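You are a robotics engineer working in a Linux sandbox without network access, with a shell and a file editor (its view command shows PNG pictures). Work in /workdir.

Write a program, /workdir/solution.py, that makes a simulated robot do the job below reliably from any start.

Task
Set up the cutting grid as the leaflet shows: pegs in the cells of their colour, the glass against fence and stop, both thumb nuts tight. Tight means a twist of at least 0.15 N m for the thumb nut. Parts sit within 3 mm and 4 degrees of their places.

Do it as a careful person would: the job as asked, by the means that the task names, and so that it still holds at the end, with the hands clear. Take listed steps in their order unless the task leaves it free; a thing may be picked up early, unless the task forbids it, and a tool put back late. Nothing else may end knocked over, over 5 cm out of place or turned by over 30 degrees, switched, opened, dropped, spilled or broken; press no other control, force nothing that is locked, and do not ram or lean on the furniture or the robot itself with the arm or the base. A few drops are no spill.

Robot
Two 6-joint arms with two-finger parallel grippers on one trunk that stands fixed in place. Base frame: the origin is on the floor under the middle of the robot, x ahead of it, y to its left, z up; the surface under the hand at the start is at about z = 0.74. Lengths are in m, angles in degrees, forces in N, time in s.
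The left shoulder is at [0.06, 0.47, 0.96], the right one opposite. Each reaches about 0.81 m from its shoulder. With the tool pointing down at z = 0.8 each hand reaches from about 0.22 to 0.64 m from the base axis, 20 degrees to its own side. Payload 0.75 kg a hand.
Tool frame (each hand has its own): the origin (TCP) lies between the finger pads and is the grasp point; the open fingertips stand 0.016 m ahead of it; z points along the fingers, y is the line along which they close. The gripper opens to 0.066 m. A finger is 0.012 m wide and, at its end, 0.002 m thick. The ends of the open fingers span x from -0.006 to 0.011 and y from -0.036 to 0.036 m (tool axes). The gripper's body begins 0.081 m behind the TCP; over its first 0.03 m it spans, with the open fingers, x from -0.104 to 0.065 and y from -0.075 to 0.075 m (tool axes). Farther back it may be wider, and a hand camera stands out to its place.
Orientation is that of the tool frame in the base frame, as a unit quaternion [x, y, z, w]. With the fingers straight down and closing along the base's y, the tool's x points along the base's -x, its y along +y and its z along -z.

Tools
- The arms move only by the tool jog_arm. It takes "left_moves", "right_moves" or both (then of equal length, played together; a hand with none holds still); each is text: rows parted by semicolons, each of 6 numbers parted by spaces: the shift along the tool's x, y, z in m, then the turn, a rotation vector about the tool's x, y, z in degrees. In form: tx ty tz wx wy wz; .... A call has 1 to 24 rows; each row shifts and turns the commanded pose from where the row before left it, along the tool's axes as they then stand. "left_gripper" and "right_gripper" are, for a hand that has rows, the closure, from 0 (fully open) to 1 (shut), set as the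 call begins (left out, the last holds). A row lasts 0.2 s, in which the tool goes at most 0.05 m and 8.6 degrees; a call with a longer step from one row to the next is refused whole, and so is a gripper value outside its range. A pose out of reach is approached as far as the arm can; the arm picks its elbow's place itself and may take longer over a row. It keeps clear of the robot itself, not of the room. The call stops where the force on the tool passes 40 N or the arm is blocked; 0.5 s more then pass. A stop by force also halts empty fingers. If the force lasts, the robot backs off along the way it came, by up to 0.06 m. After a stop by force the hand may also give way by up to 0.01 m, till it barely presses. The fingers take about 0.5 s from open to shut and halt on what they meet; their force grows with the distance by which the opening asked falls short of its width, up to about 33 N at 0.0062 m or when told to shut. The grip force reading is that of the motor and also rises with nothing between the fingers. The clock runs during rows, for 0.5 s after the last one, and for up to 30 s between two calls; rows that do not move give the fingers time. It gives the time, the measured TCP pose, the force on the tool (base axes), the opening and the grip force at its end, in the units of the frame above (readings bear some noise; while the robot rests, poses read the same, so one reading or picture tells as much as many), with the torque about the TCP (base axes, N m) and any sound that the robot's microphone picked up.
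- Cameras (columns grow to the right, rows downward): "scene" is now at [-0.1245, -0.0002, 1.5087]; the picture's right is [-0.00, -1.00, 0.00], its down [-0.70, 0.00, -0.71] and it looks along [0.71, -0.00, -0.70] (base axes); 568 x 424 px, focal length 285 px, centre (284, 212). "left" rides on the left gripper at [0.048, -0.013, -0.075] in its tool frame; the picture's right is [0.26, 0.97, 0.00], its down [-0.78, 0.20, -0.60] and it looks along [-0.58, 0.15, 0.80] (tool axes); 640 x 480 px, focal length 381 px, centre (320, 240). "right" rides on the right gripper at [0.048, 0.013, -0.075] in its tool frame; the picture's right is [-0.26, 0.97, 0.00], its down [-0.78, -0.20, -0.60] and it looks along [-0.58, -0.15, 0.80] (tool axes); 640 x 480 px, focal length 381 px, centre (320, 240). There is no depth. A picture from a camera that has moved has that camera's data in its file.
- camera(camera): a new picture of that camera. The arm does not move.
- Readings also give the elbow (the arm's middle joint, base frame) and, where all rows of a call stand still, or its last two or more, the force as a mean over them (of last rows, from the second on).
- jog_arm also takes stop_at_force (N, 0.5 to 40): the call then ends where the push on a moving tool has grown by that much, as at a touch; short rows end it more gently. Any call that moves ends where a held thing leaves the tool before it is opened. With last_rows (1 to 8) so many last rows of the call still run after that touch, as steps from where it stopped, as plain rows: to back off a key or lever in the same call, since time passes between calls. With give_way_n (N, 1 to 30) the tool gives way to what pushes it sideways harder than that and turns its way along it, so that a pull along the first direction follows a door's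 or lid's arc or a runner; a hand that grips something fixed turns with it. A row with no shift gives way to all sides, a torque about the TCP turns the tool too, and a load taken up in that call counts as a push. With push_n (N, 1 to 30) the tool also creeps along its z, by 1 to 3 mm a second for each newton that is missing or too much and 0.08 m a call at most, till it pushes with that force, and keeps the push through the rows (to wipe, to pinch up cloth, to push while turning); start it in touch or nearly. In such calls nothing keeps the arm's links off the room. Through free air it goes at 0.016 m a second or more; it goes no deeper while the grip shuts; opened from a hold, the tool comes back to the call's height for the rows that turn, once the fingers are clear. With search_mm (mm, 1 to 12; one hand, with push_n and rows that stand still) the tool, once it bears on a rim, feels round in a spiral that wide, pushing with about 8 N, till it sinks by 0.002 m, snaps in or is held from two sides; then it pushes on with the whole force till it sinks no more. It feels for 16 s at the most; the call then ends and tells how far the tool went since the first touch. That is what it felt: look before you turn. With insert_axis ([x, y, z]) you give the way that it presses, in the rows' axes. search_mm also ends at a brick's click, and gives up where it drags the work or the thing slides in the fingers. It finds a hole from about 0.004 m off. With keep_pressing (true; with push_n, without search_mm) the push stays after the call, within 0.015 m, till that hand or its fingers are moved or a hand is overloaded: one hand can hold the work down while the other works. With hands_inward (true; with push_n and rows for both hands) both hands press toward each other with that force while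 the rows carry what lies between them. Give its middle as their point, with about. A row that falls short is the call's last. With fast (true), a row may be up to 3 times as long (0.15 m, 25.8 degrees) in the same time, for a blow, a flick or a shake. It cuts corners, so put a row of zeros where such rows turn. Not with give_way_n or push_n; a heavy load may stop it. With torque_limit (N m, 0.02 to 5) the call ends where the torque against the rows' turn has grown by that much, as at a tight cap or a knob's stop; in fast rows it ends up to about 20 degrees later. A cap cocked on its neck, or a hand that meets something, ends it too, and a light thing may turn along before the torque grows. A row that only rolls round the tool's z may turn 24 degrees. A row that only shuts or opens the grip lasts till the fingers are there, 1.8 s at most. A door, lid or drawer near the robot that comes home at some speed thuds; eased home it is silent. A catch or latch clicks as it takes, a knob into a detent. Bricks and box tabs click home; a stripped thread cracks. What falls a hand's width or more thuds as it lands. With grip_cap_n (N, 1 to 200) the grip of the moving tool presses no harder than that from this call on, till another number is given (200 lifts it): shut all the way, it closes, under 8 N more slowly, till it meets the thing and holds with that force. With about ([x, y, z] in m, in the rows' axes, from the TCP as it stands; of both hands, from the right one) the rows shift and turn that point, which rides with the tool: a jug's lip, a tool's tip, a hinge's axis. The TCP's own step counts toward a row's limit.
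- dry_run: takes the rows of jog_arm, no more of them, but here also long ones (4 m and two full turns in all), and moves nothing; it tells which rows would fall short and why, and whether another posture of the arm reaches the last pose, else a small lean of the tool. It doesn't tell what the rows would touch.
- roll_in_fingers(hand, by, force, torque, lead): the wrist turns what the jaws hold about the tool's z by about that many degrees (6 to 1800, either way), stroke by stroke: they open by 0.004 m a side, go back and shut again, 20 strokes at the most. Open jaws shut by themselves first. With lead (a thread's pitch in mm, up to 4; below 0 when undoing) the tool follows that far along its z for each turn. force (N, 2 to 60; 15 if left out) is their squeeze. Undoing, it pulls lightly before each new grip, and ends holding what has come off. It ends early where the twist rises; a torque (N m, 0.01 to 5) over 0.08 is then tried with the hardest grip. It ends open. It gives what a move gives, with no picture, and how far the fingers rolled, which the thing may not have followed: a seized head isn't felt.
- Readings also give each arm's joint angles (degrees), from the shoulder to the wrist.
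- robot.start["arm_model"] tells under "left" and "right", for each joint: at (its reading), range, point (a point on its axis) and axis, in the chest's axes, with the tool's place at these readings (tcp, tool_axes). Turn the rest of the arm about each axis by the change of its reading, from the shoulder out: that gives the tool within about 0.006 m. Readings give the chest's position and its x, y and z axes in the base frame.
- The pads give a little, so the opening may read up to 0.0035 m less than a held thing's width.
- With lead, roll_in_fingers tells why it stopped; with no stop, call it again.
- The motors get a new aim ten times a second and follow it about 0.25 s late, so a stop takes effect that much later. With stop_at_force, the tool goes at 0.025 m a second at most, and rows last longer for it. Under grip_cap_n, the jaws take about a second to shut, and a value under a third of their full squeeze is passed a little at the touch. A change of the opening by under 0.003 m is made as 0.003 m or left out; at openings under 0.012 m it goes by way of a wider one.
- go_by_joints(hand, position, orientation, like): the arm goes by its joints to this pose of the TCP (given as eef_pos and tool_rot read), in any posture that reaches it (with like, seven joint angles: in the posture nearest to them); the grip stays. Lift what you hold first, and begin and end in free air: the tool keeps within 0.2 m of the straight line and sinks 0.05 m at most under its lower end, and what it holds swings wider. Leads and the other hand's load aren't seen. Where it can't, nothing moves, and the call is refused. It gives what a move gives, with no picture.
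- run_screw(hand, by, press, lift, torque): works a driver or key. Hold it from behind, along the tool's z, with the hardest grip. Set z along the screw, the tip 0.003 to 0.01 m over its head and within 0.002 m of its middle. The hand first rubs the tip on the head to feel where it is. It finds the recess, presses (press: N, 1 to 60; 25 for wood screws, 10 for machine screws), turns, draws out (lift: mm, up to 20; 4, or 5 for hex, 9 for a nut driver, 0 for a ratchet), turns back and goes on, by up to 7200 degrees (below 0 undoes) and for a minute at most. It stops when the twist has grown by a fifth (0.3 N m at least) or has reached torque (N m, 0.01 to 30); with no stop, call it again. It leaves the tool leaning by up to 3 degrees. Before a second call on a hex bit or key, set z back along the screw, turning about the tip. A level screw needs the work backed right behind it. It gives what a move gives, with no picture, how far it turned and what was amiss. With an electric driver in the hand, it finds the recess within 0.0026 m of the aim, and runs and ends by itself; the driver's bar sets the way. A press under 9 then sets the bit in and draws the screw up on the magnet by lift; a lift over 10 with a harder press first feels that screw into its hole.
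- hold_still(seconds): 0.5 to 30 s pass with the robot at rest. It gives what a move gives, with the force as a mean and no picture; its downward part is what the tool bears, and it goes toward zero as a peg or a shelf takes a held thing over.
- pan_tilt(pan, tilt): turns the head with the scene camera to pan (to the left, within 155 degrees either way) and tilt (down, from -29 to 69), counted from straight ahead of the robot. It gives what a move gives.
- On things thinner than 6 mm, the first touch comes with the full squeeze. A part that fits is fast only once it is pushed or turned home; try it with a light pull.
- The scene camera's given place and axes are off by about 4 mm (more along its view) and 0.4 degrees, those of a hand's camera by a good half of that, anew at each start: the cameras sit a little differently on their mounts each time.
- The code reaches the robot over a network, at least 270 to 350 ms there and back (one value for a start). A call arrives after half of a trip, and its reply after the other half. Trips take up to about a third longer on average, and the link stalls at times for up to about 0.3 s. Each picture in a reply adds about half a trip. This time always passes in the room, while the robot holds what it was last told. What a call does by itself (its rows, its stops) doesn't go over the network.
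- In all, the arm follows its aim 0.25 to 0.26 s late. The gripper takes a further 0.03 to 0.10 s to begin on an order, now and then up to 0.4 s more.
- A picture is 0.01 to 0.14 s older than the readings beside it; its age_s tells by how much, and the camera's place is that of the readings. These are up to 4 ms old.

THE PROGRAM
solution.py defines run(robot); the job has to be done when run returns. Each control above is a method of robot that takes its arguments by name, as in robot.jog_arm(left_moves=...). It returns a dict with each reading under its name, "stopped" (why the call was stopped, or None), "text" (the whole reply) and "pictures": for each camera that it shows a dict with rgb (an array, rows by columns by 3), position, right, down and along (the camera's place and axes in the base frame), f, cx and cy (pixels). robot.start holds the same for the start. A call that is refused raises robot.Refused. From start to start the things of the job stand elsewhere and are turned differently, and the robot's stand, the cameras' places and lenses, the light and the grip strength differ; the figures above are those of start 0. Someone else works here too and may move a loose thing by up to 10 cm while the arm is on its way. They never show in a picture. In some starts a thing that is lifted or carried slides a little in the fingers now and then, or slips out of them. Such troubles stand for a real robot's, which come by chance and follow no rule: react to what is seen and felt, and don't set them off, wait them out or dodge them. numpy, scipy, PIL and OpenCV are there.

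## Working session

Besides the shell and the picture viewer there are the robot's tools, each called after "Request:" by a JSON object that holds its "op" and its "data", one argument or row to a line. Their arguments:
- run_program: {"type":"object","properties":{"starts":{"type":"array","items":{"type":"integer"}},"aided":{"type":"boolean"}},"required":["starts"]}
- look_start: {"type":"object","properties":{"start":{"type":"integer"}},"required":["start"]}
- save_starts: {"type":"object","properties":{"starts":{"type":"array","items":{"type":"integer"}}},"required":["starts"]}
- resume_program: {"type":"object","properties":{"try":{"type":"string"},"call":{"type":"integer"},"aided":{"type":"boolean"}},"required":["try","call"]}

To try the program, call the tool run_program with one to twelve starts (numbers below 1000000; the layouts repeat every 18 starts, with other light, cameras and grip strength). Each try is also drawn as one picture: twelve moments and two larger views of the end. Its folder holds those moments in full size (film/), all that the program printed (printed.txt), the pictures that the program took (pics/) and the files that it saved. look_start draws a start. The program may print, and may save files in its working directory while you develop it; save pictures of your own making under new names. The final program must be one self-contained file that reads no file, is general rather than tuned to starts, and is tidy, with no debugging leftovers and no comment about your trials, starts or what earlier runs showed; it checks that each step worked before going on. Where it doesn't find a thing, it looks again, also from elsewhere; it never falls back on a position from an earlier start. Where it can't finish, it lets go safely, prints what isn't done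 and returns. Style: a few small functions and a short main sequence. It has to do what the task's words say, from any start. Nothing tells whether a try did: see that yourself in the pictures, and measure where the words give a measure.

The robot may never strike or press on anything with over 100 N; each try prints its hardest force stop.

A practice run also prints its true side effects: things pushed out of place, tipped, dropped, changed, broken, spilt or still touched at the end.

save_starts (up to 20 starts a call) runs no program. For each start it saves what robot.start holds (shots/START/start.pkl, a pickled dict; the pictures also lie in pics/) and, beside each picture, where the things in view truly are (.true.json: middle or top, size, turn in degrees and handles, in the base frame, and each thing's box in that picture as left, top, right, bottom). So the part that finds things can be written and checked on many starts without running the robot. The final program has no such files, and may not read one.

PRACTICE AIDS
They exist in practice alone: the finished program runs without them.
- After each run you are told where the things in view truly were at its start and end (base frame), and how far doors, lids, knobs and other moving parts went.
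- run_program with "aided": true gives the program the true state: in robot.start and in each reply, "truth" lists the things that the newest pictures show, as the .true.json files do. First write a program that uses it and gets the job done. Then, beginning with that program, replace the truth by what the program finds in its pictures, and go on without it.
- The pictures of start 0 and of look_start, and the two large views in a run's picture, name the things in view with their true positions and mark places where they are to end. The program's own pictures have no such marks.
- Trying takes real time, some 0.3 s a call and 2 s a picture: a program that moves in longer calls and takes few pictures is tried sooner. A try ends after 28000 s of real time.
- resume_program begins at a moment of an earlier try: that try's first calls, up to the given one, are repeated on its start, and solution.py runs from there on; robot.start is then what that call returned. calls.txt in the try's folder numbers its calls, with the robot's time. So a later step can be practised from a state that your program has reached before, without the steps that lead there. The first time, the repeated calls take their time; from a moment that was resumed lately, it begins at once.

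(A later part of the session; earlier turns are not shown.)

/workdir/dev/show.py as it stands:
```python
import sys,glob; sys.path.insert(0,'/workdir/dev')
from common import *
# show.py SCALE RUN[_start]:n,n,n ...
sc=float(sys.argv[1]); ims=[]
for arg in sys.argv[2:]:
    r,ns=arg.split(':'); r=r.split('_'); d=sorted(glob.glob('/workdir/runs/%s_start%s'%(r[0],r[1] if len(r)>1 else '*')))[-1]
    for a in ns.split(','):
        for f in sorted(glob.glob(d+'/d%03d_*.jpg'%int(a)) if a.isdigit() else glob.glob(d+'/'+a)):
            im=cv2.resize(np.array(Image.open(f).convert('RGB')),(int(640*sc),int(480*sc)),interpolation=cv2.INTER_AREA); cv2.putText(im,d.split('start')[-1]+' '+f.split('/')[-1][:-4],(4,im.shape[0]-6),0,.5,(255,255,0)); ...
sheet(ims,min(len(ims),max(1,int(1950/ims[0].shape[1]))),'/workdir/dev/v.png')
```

```bash
cd /workdir/dev; cat src/h_drag.py src/i_fit.py src/j_scene.py
```

```text
# ---------------------------------------------------------------- sliding the grid

def measure_grid(bench, arm, point=(0, 0, 0), height=TABLE + 0.14, cells=1):
    """Look at a point of the grid from above and update the grid's pose."""
    rise(arm)
    arm.go(viewpoint(arm, place(bench.grid, point), height), within=1)
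    view = arm.look()
    grid = fit_grid(view, bench.grid, bench.solids(), cells)
    draw(view, [], 'grid', grid)  #DEV
    if grid is None:
        raise Trouble("the grid is not where it was seen")
    bench.grid = grid
    return view


def follow_grid(bench, view, solids=(), near=False):
    """Update the grid's pose from a close picture. If it is not near, the picture has to confirm it."""
    grid = fit_grid(view, bench.grid, bench.solids() + list(solids), near=near)
    spot = place(inverse(bench.grid), view.tool[:3, 3]) * [1, 1, 0]
    if grid is not None and norm(place(grid, spot) - place(bench.grid, spot)) < 0.005:
        bench.grid = grid
    elif not near:
        raise Trouble("the grid is not where it was seen")


def wall_grasp(i, j, turn):
    """Tool pose in the grid's frame, leaning so that a corner of each finger dips in beside this cell."""
    return flat(*cell(i, j), turn) @ frame((-0.003, 0, -0.0045), pointing(0, 25 * DEG)) @ frame((-HEEL, 0, -TIP))


def slide_grid(bench, arm, grasp, shift):
    """Take the grid by two of its walls and slide it over the table."""
    measure_grid(bench, arm)
    arm.grip(0.034)
    arm.go(shifted(bench.grid @ grasp, 0.07 * UP), within=1)
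    arm.go(shifted(bench.grid @ grasp, 0.035 * UP))
    follow_grid(bench, arm.look())
    pose = bench.grid @ grasp
    lower(arm, pose, (0.02, 0.009))
    press(arm, pose[2, 3], gentle_force(arm))
    log('  in cell', gap(arm.pose, pose) / UNITS, arm.force)  #DEV
    if arm.pose[2, 3] > pose[2, 3] + 0.002:
        raise Trouble("the fingers did not get into the grid")
    arm.grip(0, rows=6)
    if abs(arm.width - PITCH - WALL) > 0.004:
        raise Trouble("the fingers did not get the grid")
    before = arm.pose
    arm.move(shifted(before, shift), step=0.008)
    log('  slid', arm.width, gap(arm.pose, shifted(before, shift)) / UNITS, arm.force)  #DEV
    moved = arm.pose @ inverse(before) @ bench.grid
    bench.grid = flat(*moved[:2, 3], DECK, yaw_of(moved))
    let_go(arm, 0.01)


# ---------------------------------------------------------------- fitting parts

PLACES = {"stop": flat(-0.117, 0, -0.01, 90 * DEG), "fence": flat(-0.081, -0.045, -0.01),
          "foot 1": flat(0, 0.081, -0.01), "foot 2": flat(0, -0.081, -0.01),
          "glass": flat(-0.023, -0.011, 0), "bar": flat(0, 0, 0.004, 90 * DEG),
          "nut 1": flat(0, 0.081, 0.018), "nut 2": flat(0, -0.081, 0.018)}
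ENTRY = {"stop": 0.01, "fence": 0.01, "foot": 0.01, "bar": 0.013, "nut": 0.007}   # first touch above the place
THREAD = 0.001                                           # lead of the studs
TIGHT, FIRM = 0.24, 0.28                                 # N m as read, with the wrist's friction: needed, and aimed at


def watch(bench, held, target, near=True):
    """Measure part and grid in one picture; the part's x, y and yaw off its target, in grid axes."""
    view = held.look()
    follow_grid(bench, view, held.solids(), near)
    miss = gap(inverse(bench.grid) @ held.pose, target)
    log('  miss', miss / UNITS, held.arm.force); draw(view, [(held.shape, held.pose), (held.shape, bench.grid @ target, (255, 255, 0))], 'watch_' + held.kind, bench.grid)  #DEV
    return miss[[0, 1, 5]]


def approach(bench, held, target):
    """Carry the part to some millimetres above its target."""
    tool = held.tool_for(bench.grid @ target)
    rise(held.arm)
    held.arm.go(shifted(tool, max(TRAVEL - tool[2, 3], 0.05) * UP), within=1)
    held.arm.go(shifted(tool, 0.035 * UP))
    watch(bench, held, target, near=False)
    lower(held.arm, held.tool_for(bench.grid @ target), (0.018, 0.007))
    watch(bench, held, target)


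def steer(bench, held, target):
    """Bring the part to just above its target."""
    approach(bench, held, target)
    lower(held.arm, held.tool_for(bench.grid @ target), (0.004, 0.003))
    for _ in range(3):
        miss = watch(bench, held, target)
        if norm(miss[:2]) + abs(miss[2]) * held.shape.size[0] / 2 < 0.6 * MM:
            break
        held.arm.trim(held.tool_for(bench.grid @ target, 0.002))


def insert(bench, held, target):
    """Lower pegs or holes into their mates, circling as long as they bear on the rim."""
    arm = held.arm
    steer(bench, held, target @ flat(0, 0, ENTRY[held.kind]))
    level, force = held.tool_for(bench.grid @ target)[2, 3], gentle_force(arm)
    depth = arm.pose[2, 3] - level - ENTRY[held.kind] + 0.004
    for radius in (1.7, 2.5, 4, 5.5, 7, 8.5):
        arm.circle((radius - 1) * MM, (radius + 1) * MM, (0.6 + 0.25 * radius) * DEG, depth)
        log('   circled', gap(inverse(bench.grid @ target) @ held.pose, np.eye(4)) / UNITS, arm.force)  #DEV
        press(arm, level - 0.002, force)
        if arm.pose[2, 3] < level + 0.0035:
            return let_go(arm)
        depth = MM
    raise Trouble(f"the {held.kind} does not go in")


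def glass_gap(x, y, yaw):
    """Widest gap at the stop or along the fence, for a glass that far off its place."""
    return max(x, y - 0.085 * yaw, y - 0.008 * yaw)


def lay_glass(bench, held, target):
    """Lower the glass clear of fence and stop, swing it against both and set it down."""
    arm, clear = held.arm, 0.004
    tips = max(-place(inverse(held.hold), [(HEEL, 0, TIP), (TOE, 0, TIP)])[:, 2].min(), 0)
    swing = nudge(np.array([0, 0, 0, 1, -1, 0]) * clear / (arm.links[2] + TIP))[:3, :3]
    approach(bench, held, frame(target[:3, 3] + (clear, clear, tips + 0.002), swing @ target[:3, :3]))
    for push, height in ((0, 4.5), (1, 3), (2, 2), (2.5, 2)):
        arm.trim(held.tool_for(bench.grid @ shifted(target, np.array([-push, -push / 2, height]) * MM + tips * UP)))
        follow_grid(bench, arm.look(), held.solids(), near=True)
        log('  miss', gap(inverse(bench.grid) @ held.pose, target) / UNITS, arm.force)  #DEV
    press(arm, held.tool_for(bench.grid @ target, tips + 0.0005)[2, 3], gentle_force(arm) - 1.5)
    let_go(arm, 0.008)


def regrip(arm, angle, level):
    """Take the nut whose underside is at this level anew, with the wrist turned back to this angle."""
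    arm.grip(0.046, rows=3)
    arm.roll(angle)
    view = arm.look()
    hole, depth = find_hole(view, frame((*view.tool[:2, 3], level)), 0.009)
    aside = (hole - place(view.tool, (0, 0, TIPS["nut"])))[:2]
    above = view.tool[2, 3] - level - TIPS["nut"] - TIP
    log('  regrip', aside / MM, round(above / MM, 1), round(depth, 2))  #DEV
    if depth < 0.2:
        raise Trouble("the nut is not between the fingers")
    if norm(aside) > 2.5 * MM or above < -MM:
        arm.sink(0.7 * min(above, 0), (*aside * (norm(aside) > 2.5 * MM), 0))
    arm.grip(0)
    if arm.width < 0.022:
        raise Trouble("the nut got out of the fingers")


def tighten(arm, seat):
    """Twist the nut on in small steps until it is firm; whether it has borne the torque that is asked for."""
    regrip(arm, -60 * DEG, seat)
    twists, borne = [0, 0], 0
    while len(twists) < 12 and borne < FIRM:
        arm.roll(arm.aim[5] + 5 * DEG)
        twists.append(arm.robot.hold_still(seconds=1)[arm.side + "_ft_torque"][2])
        borne = max(borne, np.mean(twists[-3:]))
    log('  twists', twists[2:], arm.width, round((arm.aim - arm.q)[5] / DEG, 2))  #DEV
    return borne > TIGHT


def has_caught(bench, held):
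    """Pull lightly on the nut and sway it: once its thread has caught, the grid sways along."""
    arm, spots = held.arm, []
    across = 0.003 * spin(2, arm.q[0])[:2, 1]
    follow_grid(bench, arm.look(), held.solids(), near=True)
    arm.move(shifted(arm.pose, 0.002 * UP))
    for share in (1, -2):
        arm.sink(0, (*share * across, 0))
        follow_grid(bench, arm.look(), held.solids(), near=True)
        spots.append((inverse(bench.grid) @ held.pose)[:2, 3])
    arm.sink(0, (*across, 0))
    log('  sway', round(norm(spots[0] - spots[1]) / MM, 1))  #DEV
    return norm(spots[0] - spots[1]) < 0.003


def start_nut(bench, held, target):
    """Set the nut on its stud and turn it until the thread has caught."""
    arm = held.arm
    target = target @ flat(0, 0, ENTRY["nut"], arm.joints(held.tool_for(bench.grid @ target))[5] + 60 * DEG)
    for _ in range(3):
        steer(bench, held, target)
        level, force = held.tool_for(bench.grid @ target, -0.003)[2, 3], gentle_force(arm)
        for _ in range(2):
            press(arm, level, force)
            log('  on stud', (arm.pose[2, 3] - level) / MM - 3, arm.force)  #DEV
            arm.circle(0, 0.002, 0)
            arm.roll(arm.aim[5] + 90 * DEG, step=10 * DEG)
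        log('  started', (arm.pose[2, 3] - level) / MM - 3, arm.force, arm.width)  #DEV
        level = arm.pose[2, 3]
        if has_caught(bench, held):
            press(arm, level, force)
            return let_go(arm)
        arm.roll(-100 * DEG)
    raise Trouble("the nut does not go on its stud")


def screw(arm, target, height):
    """Run a nut down from this height stroke by stroke and tighten it."""
    seat, sweep = target[2, 3], 120 * DEG
    tool = frame(target[:3, 3] + (height + TIPS["nut"] + TIP) * UP, pointing(arm.bearing(target[:3, 3]) + sweep))
    arm.go(shifted(tool, 0.04 * UP), within=0.003)
    lower(arm, tool, (0.02, 0.008, 0.003))
    for _ in range(14):
        regrip(arm, -sweep, seat + height)
        ran = arm.roll(sweep, step=10.1 * DEG, torque_limit=0.13)
        height = max(height - THREAD * sweep / np.pi, 0) * ran
        log('  stroke', ran, round(arm.q[5] / DEG + 120), round(height / MM, 1), arm.width, arm.twist)  #DEV
        if not ran and tighten(arm, seat):
            return let_go(arm)
    raise Trouble("the nut does not get tight")


def nut_height(view, target):
    """How high above its seat the picture shows the nut on this stud."""
    hole, depth = find_hole(view, shifted(target, 0.003 * UP), 0.009)
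    ray = view.camera[:3, 3] - hole
    off = hole + ray * ((target[:2, 3] - hole[:2]) @ ray[:2]) / (ray[:2] @ ray[:2]) - place(target, 0.016 * UP)
    log('  CHECK nut', round(depth, 2), off / MM); draw(view, [(SHAPES['nut'], shifted(target, off))], 'check')  #DEV
    if depth < 0.2 or norm(off[:2]) > 2.5 * MM or not -0.003 < off[2] < 0.011:
        raise Trouble("the nut is not on its stud")
    return off[2]


def verify(view, kind, target):
    """Complain unless the picture shows the part at its target."""
    if kind == "nut":
        nut_height(view, target)
        return
    start = target if kind == "bar" else locate(view, [(kind, target)], loose=False)[1]
    pose, share = refine(view, SHAPES[kind].body, start)
    miss = gap(inverse(target) @ pose, np.eye(4))[[0, 1, 5]]
    log('  CHECK', kind, round(share, 2), miss / [MM, MM, DEG]); draw(view, [(SHAPES[kind], pose)], 'check') if kind == 'bar' else None  #DEV
    apart = kind == "glass" and glass_gap(*miss) > 1.5 * MM
    if share < 0.45 or norm(miss[:2]) > 2.5 * MM or abs(miss[2]) > 3.5 * DEG or apart:
        raise Trouble(f"the {kind} does not sit right")


def finish(bench):
    """Check the part that was fitted last, and tighten it if it is a nut."""
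    name, arm = bench.seated[-1], bench.fitter

    def look():
        return measure_grid(bench, arm, PLACES[name][:3, 3], TRAVEL + 0.02, cells=0), bench.grid @ PLACES[name]

    view, target = look()
    try:
        verify(bench.mask_parts(view) if name == "glass" else view, kind_of(name), target)
    except Trouble:
        bench.seated, bench.fitter = bench.seated[:-1], None
        bench.misfit = None if kind_of(name) == "nut" else (name, target, arm)
        raise
    if kind_of(name) == "nut":
        screw(arm, target, max(nut_height(view, target), 0))
        if nut_height(*look()) > 2.5 * MM:
            raise Trouble("the nut is not down")
    bench.fitter = None


# ---------------------------------------------------------------- the table as the head sees it

GRID = Shape("grey", [box(*2 * GRID_HALF / MM, -16, 0)], rounding=0)
REST = TABLE + 0.018                                     # where the glass lies at first
SPACING = 0.005
MAP = np.array([[(x, y, TABLE) for y in np.arange(-0.65, 0.65, SPACING)] for x in np.arange(0.15, 0.85, SPACING)])
BODY = np.array([(x, y, -0.081) for x in (-0.104, -0.02, 0.065) for y in (-0.085, 0, 0.085)])


def on_grid(grid, point, margin=0.0):
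    return bool((np.abs(place(inverse(grid), point)[:2]) < GRID_HALF + margin).all())


def find_grid(view):
    """The grid by its outline, turned as its coloured cells say; None if it doesn't show."""
    like, shifts = 1 - view.like("table"), lattice(0.36, 0.012)
    pose, contrast = search(view, GRID, like, [flat(0.44, 0, DECK, yaw * DEG) for yaw in range(0, 180, 6)],
                            shifts[np.abs(shifts[:, 0]) < 0.18], 0.014)
    log('  grid contrast', round(contrast, 2))  #DEV
    if contrast < 0.5:
        return None
    pose, _ = search(view, GRID, like, [pose @ flat(0, 0, 0, yaw * DEG) for yaw in range(-4, 5)],
                     lattice(0.012, 0.002), 0.004)

    def unlikeness(grid):
        return sum(view.sample(view.unlike[colour], place(grid, cell(*ij) + lattice(0.008, 0.004))).min()
                   for colour in ("red", "yellow") for ij in MARKED[colour])

    return min(pose, pose @ flat(0, 0, 0, np.pi), key=unlikeness)


def likeness(view, kind):
    """Map of how much each pixel of a far picture looks like this kind of part."""
    if kind == "nut":
        light = cv2.morphologyEx(view.light, cv2.MORPH_CLOSE, np.ones((3, 3)))
        dark = np.minimum(cv2.dilate(light, view.disk(0.05)), 0) - light
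        like = np.clip(4 * dark - 1.1, 0, 1) * np.clip(view.like("grey") + view.like("table"), 0, 1)
        return np.minimum(like, grow(cv2.morphologyEx(like, cv2.MORPH_OPEN, view.disk(0.0205)), 1))
    if kind == "bar":
        light = cv2.morphologyEx(view.light, cv2.MORPH_OPEN, np.ones_like(view.disk(0.01)))
        return view.like("grey") * np.clip(4 * light + 0.8, 0, 1)
    return view.like(SHAPES[kind].colour)


def find_parts(view, kind, allowed, grid):
    """Poses of the parts of this kind among the allowed pixels, the clearest first."""
    shape, like, found = SHAPES[kind], likeness(view, kind_of(kind)) * allowed, []
    _, _, stats, centres = cv2.connectedComponentsWithStats(np.uint8(like > 0.5))
    for area, uv in zip(stats[1:, cv2.CC_STAT_AREA], centres[1:, None]):
        height = DECK if on_grid(grid, view.ground(uv, DECK)[0]) else REST if kind == "glass" else TABLE
        guess = flat(*view.ground(uv, height + 0.7 * shape.size[2])[0, :2], height)
        if area / 3 < view.cover([place(guess, solid) for solid in shape.solids]).sum() < 4 * area:
            poses = [guess @ flat(0, 0, 0, yaw * DEG) for yaw in range(0, 1 if kind == "nut" else 180, 6)]
            pose, contrast = search(view, shape, like, poses, lattice(0.012, 0.002), 0.003)
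            found += [(contrast + (height != DECK), pose)] * int(contrast > 0.42)
    log('  scene', kind, [(p[:2, 3].round(3), round(float(c), 2)) for c, p in found])  #DEV
    return [pose for _, pose in sorted(found, key=lambda f: -f[0])]


def times_at(spots, pose):
    return sum(norm((pose - spot)[:2, 3]) < 0.012 for spot in spots)


def on_map(layer, points):
    return pick(layer, (points[..., 1::-1] - MAP[0, 0, 1::-1]) / SPACING)


class Bench:
    """What is known of the table: the grid, the parts seated on it, the loose ones and the free room."""

    def __init__(self, robot):
        self.robot, self.arms = robot, [Arm(robot, side) for side in ("left", "right")]
        self.grid, self.seated, self.loose = None, [], []
        self.fitter = None                               # the arm that has yet to check what it fitted
        self.misfit = None                               # the job of refitting a part that failed its check
        self.visited = collections.defaultdict(list)     # for each kind, the spots that got a closer look
        self.doubted = []                                # those where it showed no part
        self.bias = np.zeros(3)

    def solids(self, kinds=SHAPES):
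        return [place(self.grid @ PLACES[name], solid) for name in self.seated if kind_of(name) in kinds
                for solid in SHAPES[kind_of(name)].solids]

    def nearest(self, pose):
        return min(self.arms, key=lambda arm: norm(pose[:3, 3] - arm.shoulder))

    def overview(self):
        """A picture from the head with both arms out of the way, and the grid's pose in it."""
        for arm in self.arms:
            park(arm)
        for pan, tilt in ((0, 52), (12, 46), (-12, 58)):
            self.robot.pan_tilt(pan=pan, tilt=tilt)
            reply = self.robot.camera(camera="scene")
            picture = reply["pictures"]["scene"]
            import dbg; dbg.report(reply)  #DEV
            view = View(picture, shifted(camera_pose(picture), self.bias), white_level(picture))
            if (grid := find_grid(view)) is not None:
                return view, grid
        raise Trouble("the grid is not in sight")

    def calibrate(self):
        """Calibrate the arms on the grid, and the head's camera on what they measured."""
        _, seen = self.overview()
        self.grid = calibrate(self.arms, seen)
        self.bias += self.grid[:3, 3] - seen[:3, 3]

    def parts_in(self, view, kind, blocked):
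        """The loose parts of this kind on the table or the grid, outside the blocked pixels."""
        marks = [place(self.grid, cell(*ij) + lattice(0.01, 0.02)) for ij in MARKED.get(SHAPES[kind].colour, [])]
        allowed = blocked + cv2.dilate(view.cover(marks + self.solids([kind])), view.disk(0.01)) == 0
        self.eye = view.camera[:3, 3]
        return [(kind_of(kind), pose) for pose in find_parts(view, kind, allowed, self.grid)
                if (self.edge < pose[0, 3] < 0.8 or on_grid(self.grid, pose[:3, 3]))
                and times_at(self.doubted, pose) < 3]

    def survey(self):
        """Find the grid, the table's near edge and the loose parts in the head's picture."""
        view, seen = self.overview()
        log('  survey', (gap(seen, self.grid) / UNITS)[[0, 1, 5]])  #DEV
        if norm(place(seen, GRID.solids[0]) - place(self.grid, GRID.solids[0])).max() > 0.018:
            self.grid = seen
        grid = view.cover([place(self.grid, GRID.solids[0])] + self.solids())
        other = cv2.morphologyEx(np.uint8(view.like("table") < 0.5), cv2.MORPH_CLOSE, np.ones((3, 3)))
        large = cv2.morphologyEx(other & ~grid, cv2.MORPH_OPEN, view.disk(0.073))
        self.edge = MAP[np.argmax((pick(other, view.pixels(MAP), 0) == 0).mean(1) > 0.3), 0, 0]
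        missing = [kind_of(name) for name in PLACES if name not in self.seated]
        self.loose = [part for kind in SHAPES if kind in missing
                      for part in self.parts_in(view, kind, grow(large, 1))[:missing.count(kind)]]
        parts = [place(pose, solid) for kind, pose in self.loose if kind != "glass" for solid in SHAPES[kind].solids]
        self.map_table(view, other, large, grow(grid, 3), grow(view.cover(parts), 3))
        draw(view, [(SHAPES[k], p) for k, p in self.loose] + [(GRID, self.grid)], 'survey')  #DEV

    def scan(self, kind):
        """Look for a part in any posture all over the table with the hands' cameras."""
        for arm in self.arms:
            for x, y in ((0.35, 0.45), (0.58, 0.35), (0.58, 0.05), (0.33, 0.1)):
                arm.go(viewpoint(arm, np.array([x, arm.sign * y, TABLE]), TABLE + 0.2), within=1)
                view = arm.look()
                found = [part for posture in postures(kind) for part in self.parts_in(view, posture, view.hidden)
                         if on_map(self.heights, part[1][None, :3, 3]) < TABLE + 0.03]
                draw(view, [(SHAPES[k], p) for k, p in found], 'scan')  #DEV
                if found:
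                    self.loose += found[:1]
                    return park(arm)
            park(arm)
        raise Trouble(f"the {kind} is not in sight")

    def map_table(self, view, other, large, grid, parts):
        """Map the room around each spot, what is in the way and how high the leaflet leans."""
        other, large, grid, parts = (pick(mask, view.pixels(MAP), 0) > 0 for mask in (other, large, grid, parts))
        beyond = MAP[..., 0] > self.edge + 0.025
        self.room = cv2.distanceTransform(np.uint8(~(other | grid | parts)), cv2.DIST_L2, 5) * SPACING
        fixed = cv2.morphologyEx(np.uint8(other & beyond & ~grid & ~parts), cv2.MORPH_OPEN, np.ones((2, 2)))
        self.fixed = MAP[cv2.morphologyEx(fixed, cv2.MORPH_GRADIENT, np.ones((2, 2))) > 0]
        self.heights = TABLE + 1.4 * SPACING * np.cumsum(grow(np.uint8(large & beyond & ~grid), 2), 0)

    def mask_parts(self, view):
        """This picture, with the pegged parts on the grid counted as hiding things."""
        view.hidden |= grow(view.cover(self.solids(("stop", "fence", "foot"))), 3)
        return view

    def clash(self, tool, width):
        """How far the fingertips, open around this width, would reach into the table, the grid or its parts."""
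        half, to_grid = width / 2 + 0.009, inverse(self.grid)
        tips = place(to_grid @ tool, np.r_[corners((TOE, -half, TIP), (HEEL, half, TIP)),
                                           corners((TOE, -width / 2, TIP), (HEEL, width / 2, TIP))])
        floor = np.full(len(tips), TABLE - DECK)
        for solid in GRID.solids + [place(to_grid, solid) for solid in self.solids()]:
            over = ((tips > solid.min(0) - 0.001) & (tips < solid.max(0) + 0.001))[:, :2].all(1)
            floor[over] = np.maximum(floor[over], solid[:, 2].max() + 0.001)
        return max(np.max(floor - tips[:, 2]), 0)

    def headroom(self, tool):
        """How far the gripper's body stays above the leaflet."""
        points = place(tool, BODY)
        return np.min(points[:, 2] - on_map(self.heights, points))
```

```bash
cd /workdir/dev; cat src/k_plan.py
```

```text
# ---------------------------------------------------------------- planning

FARTHEST = 0.56                                          # an arm that reaches farther is too straight for fine work
LEAN = {"stop": 10, "fence": 10, "foot": 10, "glass": 30, "bar": 20, "nut": 0}   # most pitch for fitting, degrees
OFFSETS = {"fence": (-14, -30), "fence on edge": (-14,), "fence upside down": (-36,),   # grips, in mm off the middle
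           "bar": (0, -20, 20, -40, 40), "bar on edge": (-25,), "bar upside down": (-25,),
           "glass": (-10, 10, -25, 25, -40, 40)}


def strain(arm, points, margin=0.0):
    """How far these points lie outside the range in which the arm does fine work."""
    return (np.maximum(norm((points - arm.shoulder)[..., :2]) - FARTHEST + margin, 0)
            + np.maximum(arm.least_x() + 0.006 + margin - points[..., 0], 0))


def choose_job(bench, names):
    """The hardest of these places, with the part and the arm that suit it best."""
    def effort(job):
        name, pose, arm = job
        there, here = (norm((p[:3, 3] - arm.shoulder)[:2]) for p in (bench.grid @ PLACES[name], pose))
        return there + 0.1 * here + 5 * max(here - FARTHEST, 0) * (arm is not bench.nearest(pose))

    if not any(kind == kind_of(name) for kind, _ in bench.loose for name in names):
        bench.scan(kind_of(names[0]))
    ways = [[(name, pose, arm) for kind, pose in bench.loose if kind == kind_of(name) for arm in bench.arms]
            for name in names]
    return max((min(jobs, key=effort) for jobs in ways if jobs), key=effort)


def in_the_way(grid, shift, points):
    """For each point: whether the sliding grid would come too close to it."""
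    local = place(inverse(grid), points - np.linspace(0, 1, 9)[:, None, None] * shift)
    distance = (np.abs(local[..., :2]) - GRID_HALF).max(-1)
    return distance.min(0) < np.minimum(distance[0], 0.025) - 0.003


def plan_slide(bench, name, part, arm):
    """The shift that brings this place, and the next ones if it can, within reach; and the parts in its way."""
    shifts = lattice(0.24, 0.008)
    others = [(kind, pose) for kind, pose in bench.loose if pose is not part]
    costs = 0.1 * norm(shifts) + 5 * strain(arm, (bench.grid @ PLACES[name])[:3, 3] + shifts, 0.015)
    for k, later in enumerate(n for n in PLACES if n != name and n not in bench.seated):
        arms = [bench.nearest(pose) for kind, pose in others if kind == kind_of(later)] or bench.arms
        strains = np.min([strain(a, (bench.grid @ PLACES[later])[:3, 3] + shifts, 0.01) for a in arms], 0)
        costs += 1.5 * 0.7**k * np.minimum(strains, 0.02)
    overhang = bench.edge - 0.015 - place(bench.grid, GRID.solids[0])[:, 0].min()
    good = (strain(arm, (bench.grid @ PLACES[name])[:3, 3] + shifts, 0.004) == 0) & (shifts[:, 0] > min(overhang, -MM))
    movable = [(kind, pose) for kind, pose in bench.loose if kind != "glass" and not on_grid(bench.grid, pose[:3, 3])]
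    plans = []
    for cost, shift in zip(costs[good], shifts[good]):
        if not in_the_way(bench.grid, shift, bench.fixed).any():
            blocking = [(kind, pose) for kind, pose in movable
                        if in_the_way(bench.grid, shift, place(pose, SHAPES[kind].points[::8])).any()]
            plans.append((cost + 0.05 * len(blocking), shift, blocking))
    if not plans:
        raise Trouble("there is no room to slide the grid within reach")
    return min(plans, key=lambda plan: plan[0])[1:]


def choose_walls(bench, shift):
    """The arm and the free cell by which the grid slides most easily."""
    parts = [(kind_of(name), bench.grid @ PLACES[name]) for name in bench.seated] + bench.loose
    taken = np.concatenate([place(pose, SHAPES[kind].points) for kind, pose in parts])[:, :2]
    grasps = [wall_grasp(i, j, turn * DEG) for i in range(1, COLUMNS - 1) for j in range(1, ROWS - 1)
              if norm(taken - place(bench.grid, cell(i, j))[:2]).min() > 0.036 for turn in range(0, 360, 90)]

    def comfort(option):
        arm, tool = option[0], bench.grid @ option[1]
        return min(arm.ease(tool), arm.ease(shifted(tool, shift)), 20 * DEG) - 0.5 * norm(option[1][:2, 3])

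    return max(itertools.product(bench.arms, grasps), key=comfort)


def grasps_of(kind):
    """Ways to take a part, each with what speaks against it and the turns of its place that it fits."""
    turns = {"nut": range(0, 360, 30), "foot": range(0, 360, 90), "stop": range(0, 360, 90)}.get(kind, (0, 180))
    for turn, pitch, offset in itertools.product(turns, range(-30, 50, 10), OFFSETS.get(kind, (0,))):
        along = offset * MM * np.cos(turn * DEG)
        fits = kind in LEAN and abs(pitch) <= LEAN[kind] and (kind == "nut" or turn % 180 == 0)
        flips = [0] if kind == "nut" else [0 if along > 0 else np.pi] if kind == "glass" else [0, np.pi]
        yield grasp_pose(kind, turn * DEG, pitch * DEG, along), abs(pitch) / 10 + (offset / 25)**2, flips * fits


def choose_grasp(bench, arm, kind, pose, target=None):
    """The best grasp, and the target as it suits that grasp; None if the part has to be set down nearer first."""
    def awkwardness(tool):
        q = arm.joints(tool)
        return (max(45 - q[2] / DEG, 0)**2 / 60 + 100 * max(0.04 - bench.headroom(tool), 0) + 0.2 * abs(q[5])
                + (1000 * (0.1 - arm.ease(tool)) if arm.ease(tool) < 0 else 0))

    options = []
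    for grasp, cost, flips in grasps_of(kind):
        cost += awkwardness(pose @ grasp) + min(bench.clash(pose @ grasp, span_of(kind, grasp)) / MM, 20)
        options.append((cost + (50 if kind == "glass" else 3), grasp, None))
        for turned in [target @ flat(0, 0, 0, flip) for flip in flips if target is not None]:
            options.append((cost + (kind != "nut") * awkwardness(bench.grid @ turned @ grasp), grasp, turned))
    cost, grasp, target = min(options, key=lambda option: option[0])
    log('  grasp', round(cost, 1), 'along', round(grasp[0, 3], 3), 'pitch', round(np.arccos(-grasp[2, 2]) / DEG), arm.joints(pose @ grasp) / DEG, None if target is None else arm.joints(bench.grid @ target @ grasp) / DEG, round(bench.headroom(pose @ grasp), 3))  #DEV
    if cost > 50:
        raise Trouble(f"the {kind} is out of reach")
    return grasp, target


def free_spot(bench, held):
    """A clear spot within good reach on the arm's side of the table, off the grid's way."""
    arm, (length, width, _) = held.arm, held.shape.size
    spots, spine = MAP[::3, ::3].reshape(-1, 3), np.outer(np.linspace(-0.5, 0.5, 9), (length - width, 0, 0))
    costs = (norm(spots[:, :2] - (0.42, arm.sign * 0.48)) + 3 * strain(arm, spots, 0.02)
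             + np.maximum(0.12 - (np.abs(place(inverse(bench.grid), spots)[:, :2]) - GRID_HALF).max(1), 0))
    options = []
    for heading in range(-90, 91, 15):
        turned = flat(0, 0, 0, heading * DEG - yaw_of(inverse(held.hold) @ DOWN))
        rooms = on_map(bench.room, spots[:, None] + place(turned, spine)).min(1) - width / 2
        options += [(cost + 10 * max(0.035 - room, 0) + abs(heading) / 2000, shifted(turned, spot))
                    for spot, cost, room in zip(spots, costs, rooms) if room > 0.012 and cost < 0.6]
    for _, pose in sorted(options, key=lambda option: option[0]):
        tool = held.tool_for(pose)
        if arm.ease(tool) > 3 * DEG and min(bench.headroom(shifted(tool, (0, y, 0))) for y in (-0.02, 0.02)) > 0.03:
            return pose
    return held.origin


def meeting(held, taker):
    """Where in the air the held part, a quarter turn on, suits both arms; the giver's tool, the pose, the grasp."""
    kind, before, after = TOPPLED[held.kind]
    turned = inverse(held.hold @ frame(before * MM * UP, spin(0, -np.pi / 2)) @ frame(-after * MM * UP))
    along = turned[0, 3] - 0.05 * np.sign(turned[0, 3])
    options = itertools.product([flat(x, y, TABLE + 0.16, yaw * DEG) for x in (0.32, 0.36, 0.4)
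                                 for y in np.arange(-0.15, 0.16, 0.05) for yaw in range(0, 360, 15)],
                                [grasp_pose(kind, turn, 0, along) for turn in (0, np.pi)])
    pose, grasp = max(options, key=lambda o: min(held.arm.ease(o[0] @ turned, 140 * DEG), taker.ease(o[0] @ o[1])))
    log('===== turn over', held.kind, pose[:2, 3], round(yaw_of(pose) / DEG), held.arm.joints(pose @ turned) / DEG, taker.joints(pose @ grasp) / DEG)  #DEV
    return pose @ turned, pose, grasp


# ---------------------------------------------------------------- the job

STAGES = (["stop", "fence"], ["foot 1", "foot 2"], ["glass"], ["bar"], ["nut 1", "nut 2"])
LEVELS = {"stop": (0, -10), "fence": (0, -10), "foot": (0, -10),   # mm above the grid at which a part may rest
          "glass": (0, 16), "bar": (2, 17), "bar on edge": (1, 12), "nut": (-4, 2)}


def levels(bench, kind, pose):
    """The heights at which a part that is seen about there may rest."""
    heights = [] if on_grid(bench.grid, pose[:3, 3]) else [TABLE] + [REST] * (kind == "glass")
    if on_grid(bench.grid, pose[:3, 3], SHAPES[kind].size[0] / 2 - 0.014):
        heights += [DECK + level * MM for level in LEVELS.get(kind, (0,))]
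    return heights


def fetch(bench, arm, kind, pose, target=None):
    """Look how a part lies, from another side each time, and pick it up; also the target as it suits the grasp."""
    rise(arm)
    arm.go(viewpoint(arm, pose[:3, 3], turn=(0, 30, -30)[times_at(bench.visited[kind], pose) % 3] * DEG), within=1)
    view = bench.mask_parts(arm.look())
    guesses = [(posture, guess @ flat(0, 0, 0, yaw)) for posture in (postures(kind) if bench.visited[kind] else [kind])
               for guess in along_sight(pose, bench.eye, levels(bench, posture, pose))
               for yaw in (0, np.pi)[:1 + ("edge" in posture)]]
    bench.visited[kind].append(pose)
    bench.doubted.append(pose)
    kind, pose = locate(view, guesses, 0.03, (30 if kind in ("stop", "foot") else 15) * DEG)
    bench.doubted.pop()
    grasp, target = choose_grasp(bench, arm, kind, pose, target)
    guesses = along_sight(flat(*pose[:3, 3], yaw_of(pose)), view.camera[:3, 3], levels(bench, kind, pose))
    held = take(bench, arm, kind, [pose] + guesses, grasp)
    arm.move(shifted(arm.pose, 0.03 * UP), step=0.01)
    held.look()
    return held, target


def turn_over(bench, held):
    """Roll a toppled part a quarter turn in the air, where the other hand takes it from above."""
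    giver, taker = held.arm, bench.arms[held.arm.sign > 0]
    tool, pose, grasp = meeting(held, taker)
    rise(giver, tool[2, 3])
    giver.go(tool)
    try:
        held = take(bench, taker, TOPPLED[held.kind][0], [pose], grasp)
    except Trouble:
        let_go(taker, height=pose[2, 3] + 0.08)
        park(taker)
        raise
    giver.grip(giver.width + 0.02, rows=5)
    giver.held = None
    giver.go(giver.pose @ frame((0, 0, -0.06)), within=1)
    park(giver)
    put_aside(bench, held)


def put_aside(bench, held):
    """Put the part on a free spot, or the glass back where it lay flat."""
    rested = held.kind == "glass" and held.origin[2, 2] > np.cos(2.5 * DEG)
    log('===== aside', held.kind, rested, None if rested else free_spot(bench, held)[:2, 3])  #DEV
    set_down(held, held.origin if rested else free_spot(bench, held))


def empty_hands(bench):
    """Put down what is still carried and take both arms away."""
    for arm in bench.arms:
        if arm.held and arm.width > 0.008:
            put_aside(bench, arm.held)
        park(arm)


def bring_grid(bench, name, part, arm):
    """Slide the grid so that the arm reaches this place, or first clear a part out of its way."""
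    shift, blocking = plan_slide(bench, name, part, arm)
    log('===== slide', shift, 'from', bench.grid[:2, 3].round(3), 'blocking', [k for k, _ in blocking])  #DEV
    if blocking:
        kind, pose = blocking[0]
        put_aside(bench, fetch(bench, bench.nearest(pose), kind, pose)[0])
    else:
        slide_grid(bench, *choose_walls(bench, shift), shift)


def advance(bench, stage):
    """Look at the table and take one step toward filling the places of this stage."""
    empty_hands(bench)
    bench.survey()
    if bench.fitter:
        name, part, arm = bench.seated[-1], None, bench.fitter
    else:
        name, part, arm = bench.misfit or choose_job(bench, [name for name in stage if name not in bench.seated])
    bench.misfit = None
    log('===== job', name, arm.side, None if part is None else part[:2, 3].round(3), (bench.grid @ PLACES[name])[:2, 3].round(3))  #DEV
    if strain(arm, (bench.grid @ PLACES[name])[:3, 3]) > 0:
        return bring_grid(bench, name, part, arm)
    measure_grid(bench, arm)
    if not bench.fitter:
        held, target = fetch(bench, arm, kind_of(name), part, PLACES[name])
        if held.kind in TOPPLED and held.hold[2, 2] < -np.cos(8 * DEG):
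            return turn_over(bench, held)
        if target is None:
            return put_aside(bench, held)
        {"glass": lay_glass, "nut": start_nut}.get(held.kind, insert)(bench, held, target)
        bench.seated, bench.fitter = bench.seated + [name], arm
    finish(bench)


def persist(bench, step, done):
    """Repeat a step until it is done or has failed too often."""
    troubles = 0
    for _ in range(32):
        if done() or troubles > 11:
            break
        try:
            step()
        except (Trouble, ValueError, bench.robot.Refused) as trouble:
            print("Trouble:", trouble)
            import traceback; log('TROUBLE', trouble, '' if isinstance(trouble, Trouble) else traceback.format_exc())  #DEV
            troubles += 1
    return done()


def run(robot):
    bench = Bench(robot)
    going = persist(bench, bench.calibrate, lambda: bench.grid is not None)
    for stage in STAGES:
        import dbg; dbg.save(bench, stage)  #DEV
        going = going and persist(bench, lambda: advance(bench, stage),
                                  lambda: set(stage) <= set(bench.seated) and not bench.fitter)
    persist(bench, lambda: empty_hands(bench), lambda: all(arm.parked for arm in bench.arms))
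    bench.overview()  #DEV
    left = [name for name in PLACES if name not in bench.seated] + bench.seated[-1:] * bool(bench.fitter)
    print("Not done: " + ", ".join(left) if left else "The cutting grid is set up.")
```

```bash
cd /workdir/dev; cat lx; W=200 ./lx 069 180 "TROUBLE" 14 10; echo ------; W=200 ./lx 069 187 "got out" 14 10
```

```text
#!/bin/bash
# lx RUN START PATTERN BEFORE AFTER [nth]: log around the nth match
f=/workdir/runs/$1_start$2/log.txt
awk '/^      \[d/{printf " %s",$1;next}{printf "\n%s",$0}' $f > /tmp/lx.txt
n=$(grep -n -E "$3" /tmp/lx.txt | sed -n "${6:-1}p" | cut -d: -f1)
sed -n "$((n>$4?n-$4:1)),$((n+$5))p" /tmp/lx.txt | cut -c1-${W:-150}
  stroke True 240 2.0 0.0269 0.08
  regrip [ 0.28 -1.13] 2.1 1.06
  stroke True 240 1.4 0.0269 0.03
  regrip [-0.13 -0.34] 2.5 1.03
  stroke True 240 0.7 0.0252 0.03
  regrip [-0.13 -0.33] 3.1 0.94
  stroke False 106 0.0 0.0252 -0.19
  regrip [0.08 0.48] 3.8 0.8
  twists [0.12, 0.05, 0.21, 0.25, 0.23, 0.22, 0.21, 0.09, 0.14, 0.16] 0.0241 1.85
  regrip [2.47 3.68] 4.5 0.93
  stroke False 2 0.0 0.0269 -0.16
  regrip [0.21 0.19] 4.2 0.8
  twists [0.12, 0.06, 0.08, 0.16, 0.18, 0.24, 0.29, 0.17, 0.14, 0.03] 0.0 0.0
  regrip [-9.03 -3.41] 7.6 0.65
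TROUBLE the nut got out of the fingers 
TRUTH grid(327 -43 -83) fence[-81 -44 -10 0] stop[-117 0 -10 -0] foot[-0 82 -10 0] foot[0 -81 -10 0] glass[-23 -10 0 -1] bar[0 1 4 0] nut[-0 82 18 -26]
  grid contrast 0.76
  survey [-14.12   9.7    1.89]
  scene nut [(array([ 0.58, -0.15]), 1.74)] [d083]
===== job nut 1 right None [ 0.41 -0.04]
   grid fit 540 543 misfit 0.0 [-0.2 -1.5  0.5  0.   0.   0.8] [d084]
   grid fit 329 329 misfit 0.0 [-0.2 -0.3 -0.4 -0.1  0.   0. ] [d085]
  CHECK nut 1.08 [ 0.05 -0.11 -0.18] [d086]
  CHECK nut 1.08 [ 0.05 -0.11 -0.18] [d087]
  regrip [1.01 0.05] 0.9 0.87
------
  stroke False 24 0.0 0.0251 -0.16
  regrip [-0.78  0.79] 4.4 0.88
  twists [0.07, 0.13, 0.2, 0.12, 0.24, 0.1, 0.12, 0.06, 0.12, 0.18] 0.0228 1.81
  regrip [3.44 4.19] 5.3 0.98
  stroke False 27 0.0 0.0251 -0.16
  regrip [-1.68  2.31] 5.2 0.94
  twists [-0.01, 0.04, 0.11, 0.21, 0.15, 0.26, 0.21, 0.08, 0.1, 0.12] 0.0243 1.48
  regrip [2.75 1.42] 5.9 0.96
  stroke False 5 0.0 0.027 -0.26
  regrip [-1.13  0.79] 7.0 0.96
  twists [0.08, 0.1, 0.11, 0.25, 0.22, 0.2, 0.2, 0.05, 0.1, 0.15] 0.0213 2.24
  regrip [3.88 4.17] 6.6 1.0
  stroke False 1 0.0 0.0 0.01
  regrip [ 5.96 -9.1 ] 7.3 0.95
TROUBLE the nut got out of the fingers 
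TRUTH grid(354 -41 86) fence[-81 -44 -10 0] stop[-117 2 -10 -0] foot[-0 -80 -10 -1] glass[-23 -11 0 -1] bar[-1 -0 4 0] nut[-0 -80 18 -20]
  grid contrast 0.98
  survey [2.77 8.91 3.75]
  scene nut [] [d088]
===== job nut 2 right None [ 0.44 -0.06]
===== slide [-0.01 -0.02  0.  ] from [ 0.36 -0.05] blocking []
   grid fit 511 528 misfit 0.0 [-3.8  3.3 -0.5  0.1 -0.  -2.2] [d089]
   grid fit 316 319 misfit 0.0 [ 0.8  0.3  0.6 -0.1 -0.2 -0. ]
   press 5.5 [ 0.2 -0.8  3.5]
   press 2.2 [-0.6 -1.   2.8]
```

```bash
cd /workdir/dev; grep -h -B1 twists ../runs/069_start*/log.txt | grep -v '^--' | cut -c1-130 | head -120
```

```text
  regrip [0.05 0.43] 0.6 0.93
  twists [0.14, 0.14, 0.2, 0.19, 0.21, 0.16, 0.16, 0.07, 0.14, 0.17] 0.0252 2.11
  regrip [-0.15  0.43] 2.0 0.99
  twists [0.18, 0.26, 0.31, 0.38] 0.0252 4.12
  regrip [-0.21  0.87] 1.1 0.81
  twists [0.24, 0.13, 0.31, 0.2, 0.42] 0.0252 3.39
  regrip [ 0.45 -1.57] 4.8 0.71
  twists [0.16, 0.17, 0.26, 0.21, 0.26, 0.38] 0.0248 3.29
  regrip [-0.22  0.43] 2.1 1.23
  twists [0.15, 0.24, 0.22, 0.26, 0.33, 0.26] 0.0269 2.05
  regrip [-0.2   0.29] 4.1 0.73
  twists [0.14, 0.17, 0.21, 0.27, 0.25, 0.29, 0.37] 0.0256 2.78
  regrip [-0.15 -1.78] 1.6 1.23
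  twists [0.2, 0.2, 0.17, 0.06, 0.12, 0.25, 0.25, 0.3, 0.35] 0.025 2.87
  regrip [0.08 0.48] 3.8 0.8
  twists [0.12, 0.05, 0.21, 0.25, 0.23, 0.22, 0.21, 0.09, 0.14, 0.16] 0.0241 1.85
  regrip [0.21 0.19] 4.2 0.8
  twists [0.12, 0.06, 0.08, 0.16, 0.18, 0.24, 0.29, 0.17, 0.14, 0.03] 0.0 0.0
  regrip [1.22 0.47] 1.2 0.81
  twists [0.11, 0.14, 0.06, 0.21, 0.11, 0.34, 0.27, 0.18, 0.19, 0.34] 0.0262 2.87
  regrip [0.22 1.4 ] 2.1 1.41
  twists [0.06, 0.22, 0.25, 0.3, 0.29] 0.0255 3.14
  regrip [0.44 1.03] 1.1 1.21
  twists [0.13, 0.16, 0.14, 0.23, 0.27, 0.24, 0.22, 0.21, 0.31, 0.36] 0.0254 3.68
  regrip [0.46 0.49] 2.2 0.66
  twists [0.09, 0.13, 0.24, 0.24, 0.28, 0.26, 0.28, 0.22, 0.31, 0.22] 0.0258 2.89
  regrip [ 0.38 -0.4 ] 1.5 0.74
  twists [0.09, 0.14, 0.18, 0.19, 0.25, 0.25, 0.32, 0.39] 0.0255 2.82
  regrip [0.19 0.46] 0.5 1.43
  twists [0.19, 0.22, 0.22, 0.19, 0.08, 0.16, 0.19, 0.32, 0.36] 0.0248 2.52
  regrip [-1.39 -0.32] 1.8 0.76
  twists [0.15, 0.23, 0.24, 0.23, 0.21, 0.27, 0.36, 0.39] 0.025 2.48
  regrip [-0.39 -0.1 ] 0.7 1.41
  twists [0.11, 0.22, 0.14, 0.27, 0.31, 0.42] 0.0258 3.51
  regrip [-0.39 -0.33] 3.7 0.64
  twists [0.09, 0.12, 0.19, 0.23, 0.23, 0.29, 0.33] 0.025 3.51
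  regrip [ 0.22 -0.31] 0.2 1.25
  twists [0.09, 0.06, 0.13, 0.23, 0.17, 0.19, 0.31, 0.37] 0.025 3.27
  regrip [0.24 0.09] 2.9 0.85
  twists [0.13, 0.13, 0.21, 0.22, 0.23, 0.36, 0.32] 0.025 3.36
  regrip [-0.17 -1.14] 0.9 1.38
  twists [0.2, 0.2, 0.28, 0.33, 0.33] 0.0257 2.95
  regrip [ 0.44 -0.18] 2.8 0.81
  twists [0.12, 0.15, 0.16, 0.22, 0.25, 0.28, 0.23, 0.28, 0.09, 0.32] 0.0259 3.19
  regrip [0.26 0.99] 1.4 1.53
  twists [0.13, 0.12, 0.08, 0.11, 0.13, 0.14, 0.14, 0.18, 0.27, 0.26] 0.0252 2.43
  regrip [1.86 0.38] 1.6 1.47
  twists [0.28, 0.27, 0.4] 0.0252 4.01
  regrip [ 0.25 -1.03] 5.8 0.87
  twists [0.12, 0.19, 0.25, 0.25, 0.17, 0.18, 0.11, 0.12, 0.06, 0.01] 0.0255 1.25
  regrip [-0.78  0.79] 4.4 0.88
  twists [0.07, 0.13, 0.2, 0.12, 0.24, 0.1, 0.12, 0.06, 0.12, 0.18] 0.0228 1.81
  regrip [-1.68  2.31] 5.2 0.94
  twists [-0.01, 0.04, 0.11, 0.21, 0.15, 0.26, 0.21, 0.08, 0.1, 0.12] 0.0243 1.48
  regrip [-1.13  0.79] 7.0 0.96
  twists [0.08, 0.1, 0.11, 0.25, 0.22, 0.2, 0.2, 0.05, 0.1, 0.15] 0.0213 2.24
  regrip [1.4  0.62] -1.1 0.89
  twists [0.02, 0.1, 0.17, 0.31, 0.32, 0.29] 0.0258 3.22
  regrip [ 0.64 -0.09] 2.3 1.38
  twists [0.14, 0.17, 0.16, 0.22, 0.24, 0.27, 0.3, 0.29] 0.0262 2.36
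  regrip [ 0.37 -0.43] 6.2 0.48
  twists [0.17, 0.21, 0.19, 0.28, 0.23, 0.28, 0.36] 0.0252 3.42
  regrip [0.06 1.33] 1.9 1.34
  twists [0.14, 0.15, 0.19, 0.2, 0.25, 0.33, 0.33] 0.0252 3.45
```

```bash
cd /workdir/dev; W=220 ./lx 069 183 "TROUBLE" 8 8; echo ------;  W=220 ./lx 069 183 "TROUBLE" 3 12 2; echo ------; W=220 ./lx 069 184 "grid is not" 8 6; echo -----; W=220 ./lx 069 177 "bar is not" 8 10
```

```text
  survey [-0.91 -0.98  0.65]
  scene foot [(array([ 0.56, -0.27]), 1.83)]
  scene glass [(array([0.61, 0.39]), 1.81)]
  scene bar [(array([ 0.47, -0.17]), 1.81)]
  scene nut [(array([ 0.45, -0.28]), 1.78), (array([ 0.26, -0.05]), 1.58)] [d035]
===== job foot 2 right [ 0.56 -0.27] [0.35 0.15]
===== slide [-0.08 -0.14  0.  ] from [0.43 0.15] blocking ['nut']
  no fit ('nut', False, 0.64, 0.1, -0.0) [d036]
TROUBLE the nut is not where it was seen 
TRUTH grid(436 159 -84) fence[-81 -44 -10 0] stop[-118 1 -10 0] foot[1 81 -10 0]
  grid contrast 0.98
  survey [-0.91 -0.98  0.65]
  scene foot [(array([ 0.56, -0.27]), 1.83)]
  scene glass [(array([0.61, 0.39]), 1.81)]
  scene bar [(array([ 0.47, -0.17]), 1.79)]
  scene nut [(array([ 0.45, -0.28]), 1.78), (array([ 0.26, -0.05]), 1.56)] [d037]
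===== job foot 2 right [ 0.56 -0.27] [0.35 0.15]
------
===== job foot 2 right [ 0.56 -0.27] [0.35 0.15]
===== slide [-0.08 -0.14  0.  ] from [0.43 0.15] blocking ['nut']
  no fit ('nut', False, 0.62, 0.07, -0.0) [d038]
TROUBLE the nut is not where it was seen 
TRUTH grid(436 159 -84) fence[-81 -44 -10 0] stop[-118 1 -10 0] foot[1 81 -10 0]
  grid contrast 0.98
  survey [-0.91 -0.98  0.65]
  scene foot [(array([ 0.56, -0.27]), 1.83)]
  scene glass [(array([0.61, 0.39]), 1.81)]
  scene bar [(array([ 0.47, -0.17]), 1.81)]
  scene nut [(array([ 0.45, -0.28]), 1.77), (array([ 0.26, -0.05]), 1.57)] [d039]
===== job foot 2 right [ 0.56 -0.27] [0.35 0.15]
===== slide [-0.08 -0.14  0.  ] from [0.43 0.15] blocking ['nut']
  locate nut False 0.78 0.57 0.0 [ 0.72  3.32  0.   -0.    0.    8.15] [d040]
  grasp 3.0 along -0.0 pitch 0 [64.24 51.47 77.71  0.   50.82 -3.91] None 0.102
  locate nut False 0.75 0.56 0.0 [ 0.3  -0.01  0.    0.   -0.   -1.75] [d041]
------
   press 1.2 [7.4 8.6 8.5]
  on stud -1.8017158463217138 [7.4 8.6 8.5]
  started -1.791035487763268 [1.3 1.5 4.3] 0.0268
   grid fit 149 152 misfit 0.0 [ 0.2  0.2 -0.6 -0.1 -0.4 -0. ]
   grid fit 153 157 misfit 0.0 [ 0.   0.   0.1  0.  -0.   0. ]
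   grid fit 143 147 misfit 0.0 [ 0.3 -0.1 -0.1 -0.   0.  -0. ]
  sway 0.1
   grid fit 311 396 misfit 13.0 [ 3.7 -5.8  0.3  0.2  0.3 -1.7] [d084]
TROUBLE the grid is not where it was seen 
TRUTH grid(342 -61 -97) fence[-81 -45 -10 0] stop[-118 1 -10 0] foot[-0 -81 -10 0] foot[-1 81 -10 0] glass[-24 -11 0 0] bar[0 0 4 -0] nut[-1 81 24 -33]
  grid contrast 0.89
  survey [-16.59  -5.82  -0.75]
  scene nut [(array([ 0.42, -0.29]), 1.72)] [d085]
===== job nut 1 right None [ 0.41 -0.08]
   grid fit 559 562 misfit 0.0 [ 2.4  2.4 -0.2  0.1  0.1 -1. ] [d086]
-----
  survey [ 1.6  -1.62  0.21]
  scene bar [(array([ 0.42, -0.43]), 1.86)]
  scene nut [(array([ 0.55, -0.2 ]), 1.6), (array([ 0.34, -0.5 ]), 1.74)] [d091]
===== job bar right [ 0.42 -0.43] [ 0.37 -0.1 ]
   grid fit 508 508 misfit 0.0 [ 0.4  0.1 -0.1  0.  -0.  -0. ] [d092]
  locate bar True 0.99 0.78 3.4 [-1.76  3.28  3.45 -0.83  1.56  0.06] ('bar upside down', False, 0.82, 0.89, 0.0) [d093]
  grasp 0.1 along -0.0 pitch 0 [  7.51  38.05 104.71  -0.99  38.9    8.23] [ 50.26  51.16  74.05   0.02  54.81 -32.52] 0.099
  no fit ('bar', False, 0.03, 0.05, 0.0) ('bar', False, 0.04, 0.0, 4.6) [d094]
TROUBLE the bar is not where it was seen 
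TRUTH grid(363 -97 -7) fence[-80 -45 -10 0] stop[-117 1 -10 0] foot[-0 -82 -10 0] foot[0 81 -10 0] glass[-23 -11 0 0]
  grid contrast 0.8
  survey [ 1.2  -1.73  0.23]
  scene bar [(array([ 0.51, -0.45]), 1.78)]
  scene nut [(array([ 0.55, -0.2 ]), 1.6), (array([ 0.34, -0.5 ]), 1.74)] [d095]
===== job bar right [ 0.51 -0.45] [ 0.37 -0.1 ]
   grid fit 517 518 misfit 0.0 [-0.3 -0.1 -0.1 -0.   0.   0. ] [d096]
  locate bar True 0.99 0.8 2.9 [-0.64  3.36  2.94 -1.23  1.45 -0.12] ('bar upside down', False, 0.83, 0.87, 0.0) [d097]
  grasp 0.1 along -0.0 pitch 0 [ 3.47 48.77 83.06 -1.5  49.7   4.57] [ 50.27  51.15  74.09   0.04  54.8  -32.53] 0.098
  locate bar True 1.0 0.95 0.6 [ 0.47  0.17 -2.36  1.57 -1.14  0.08] [d098]
```

```bash
cd /workdir/dev; python show.py 0.7 069_183:36,38,40 069_184:84
```

```text
(no output)
```

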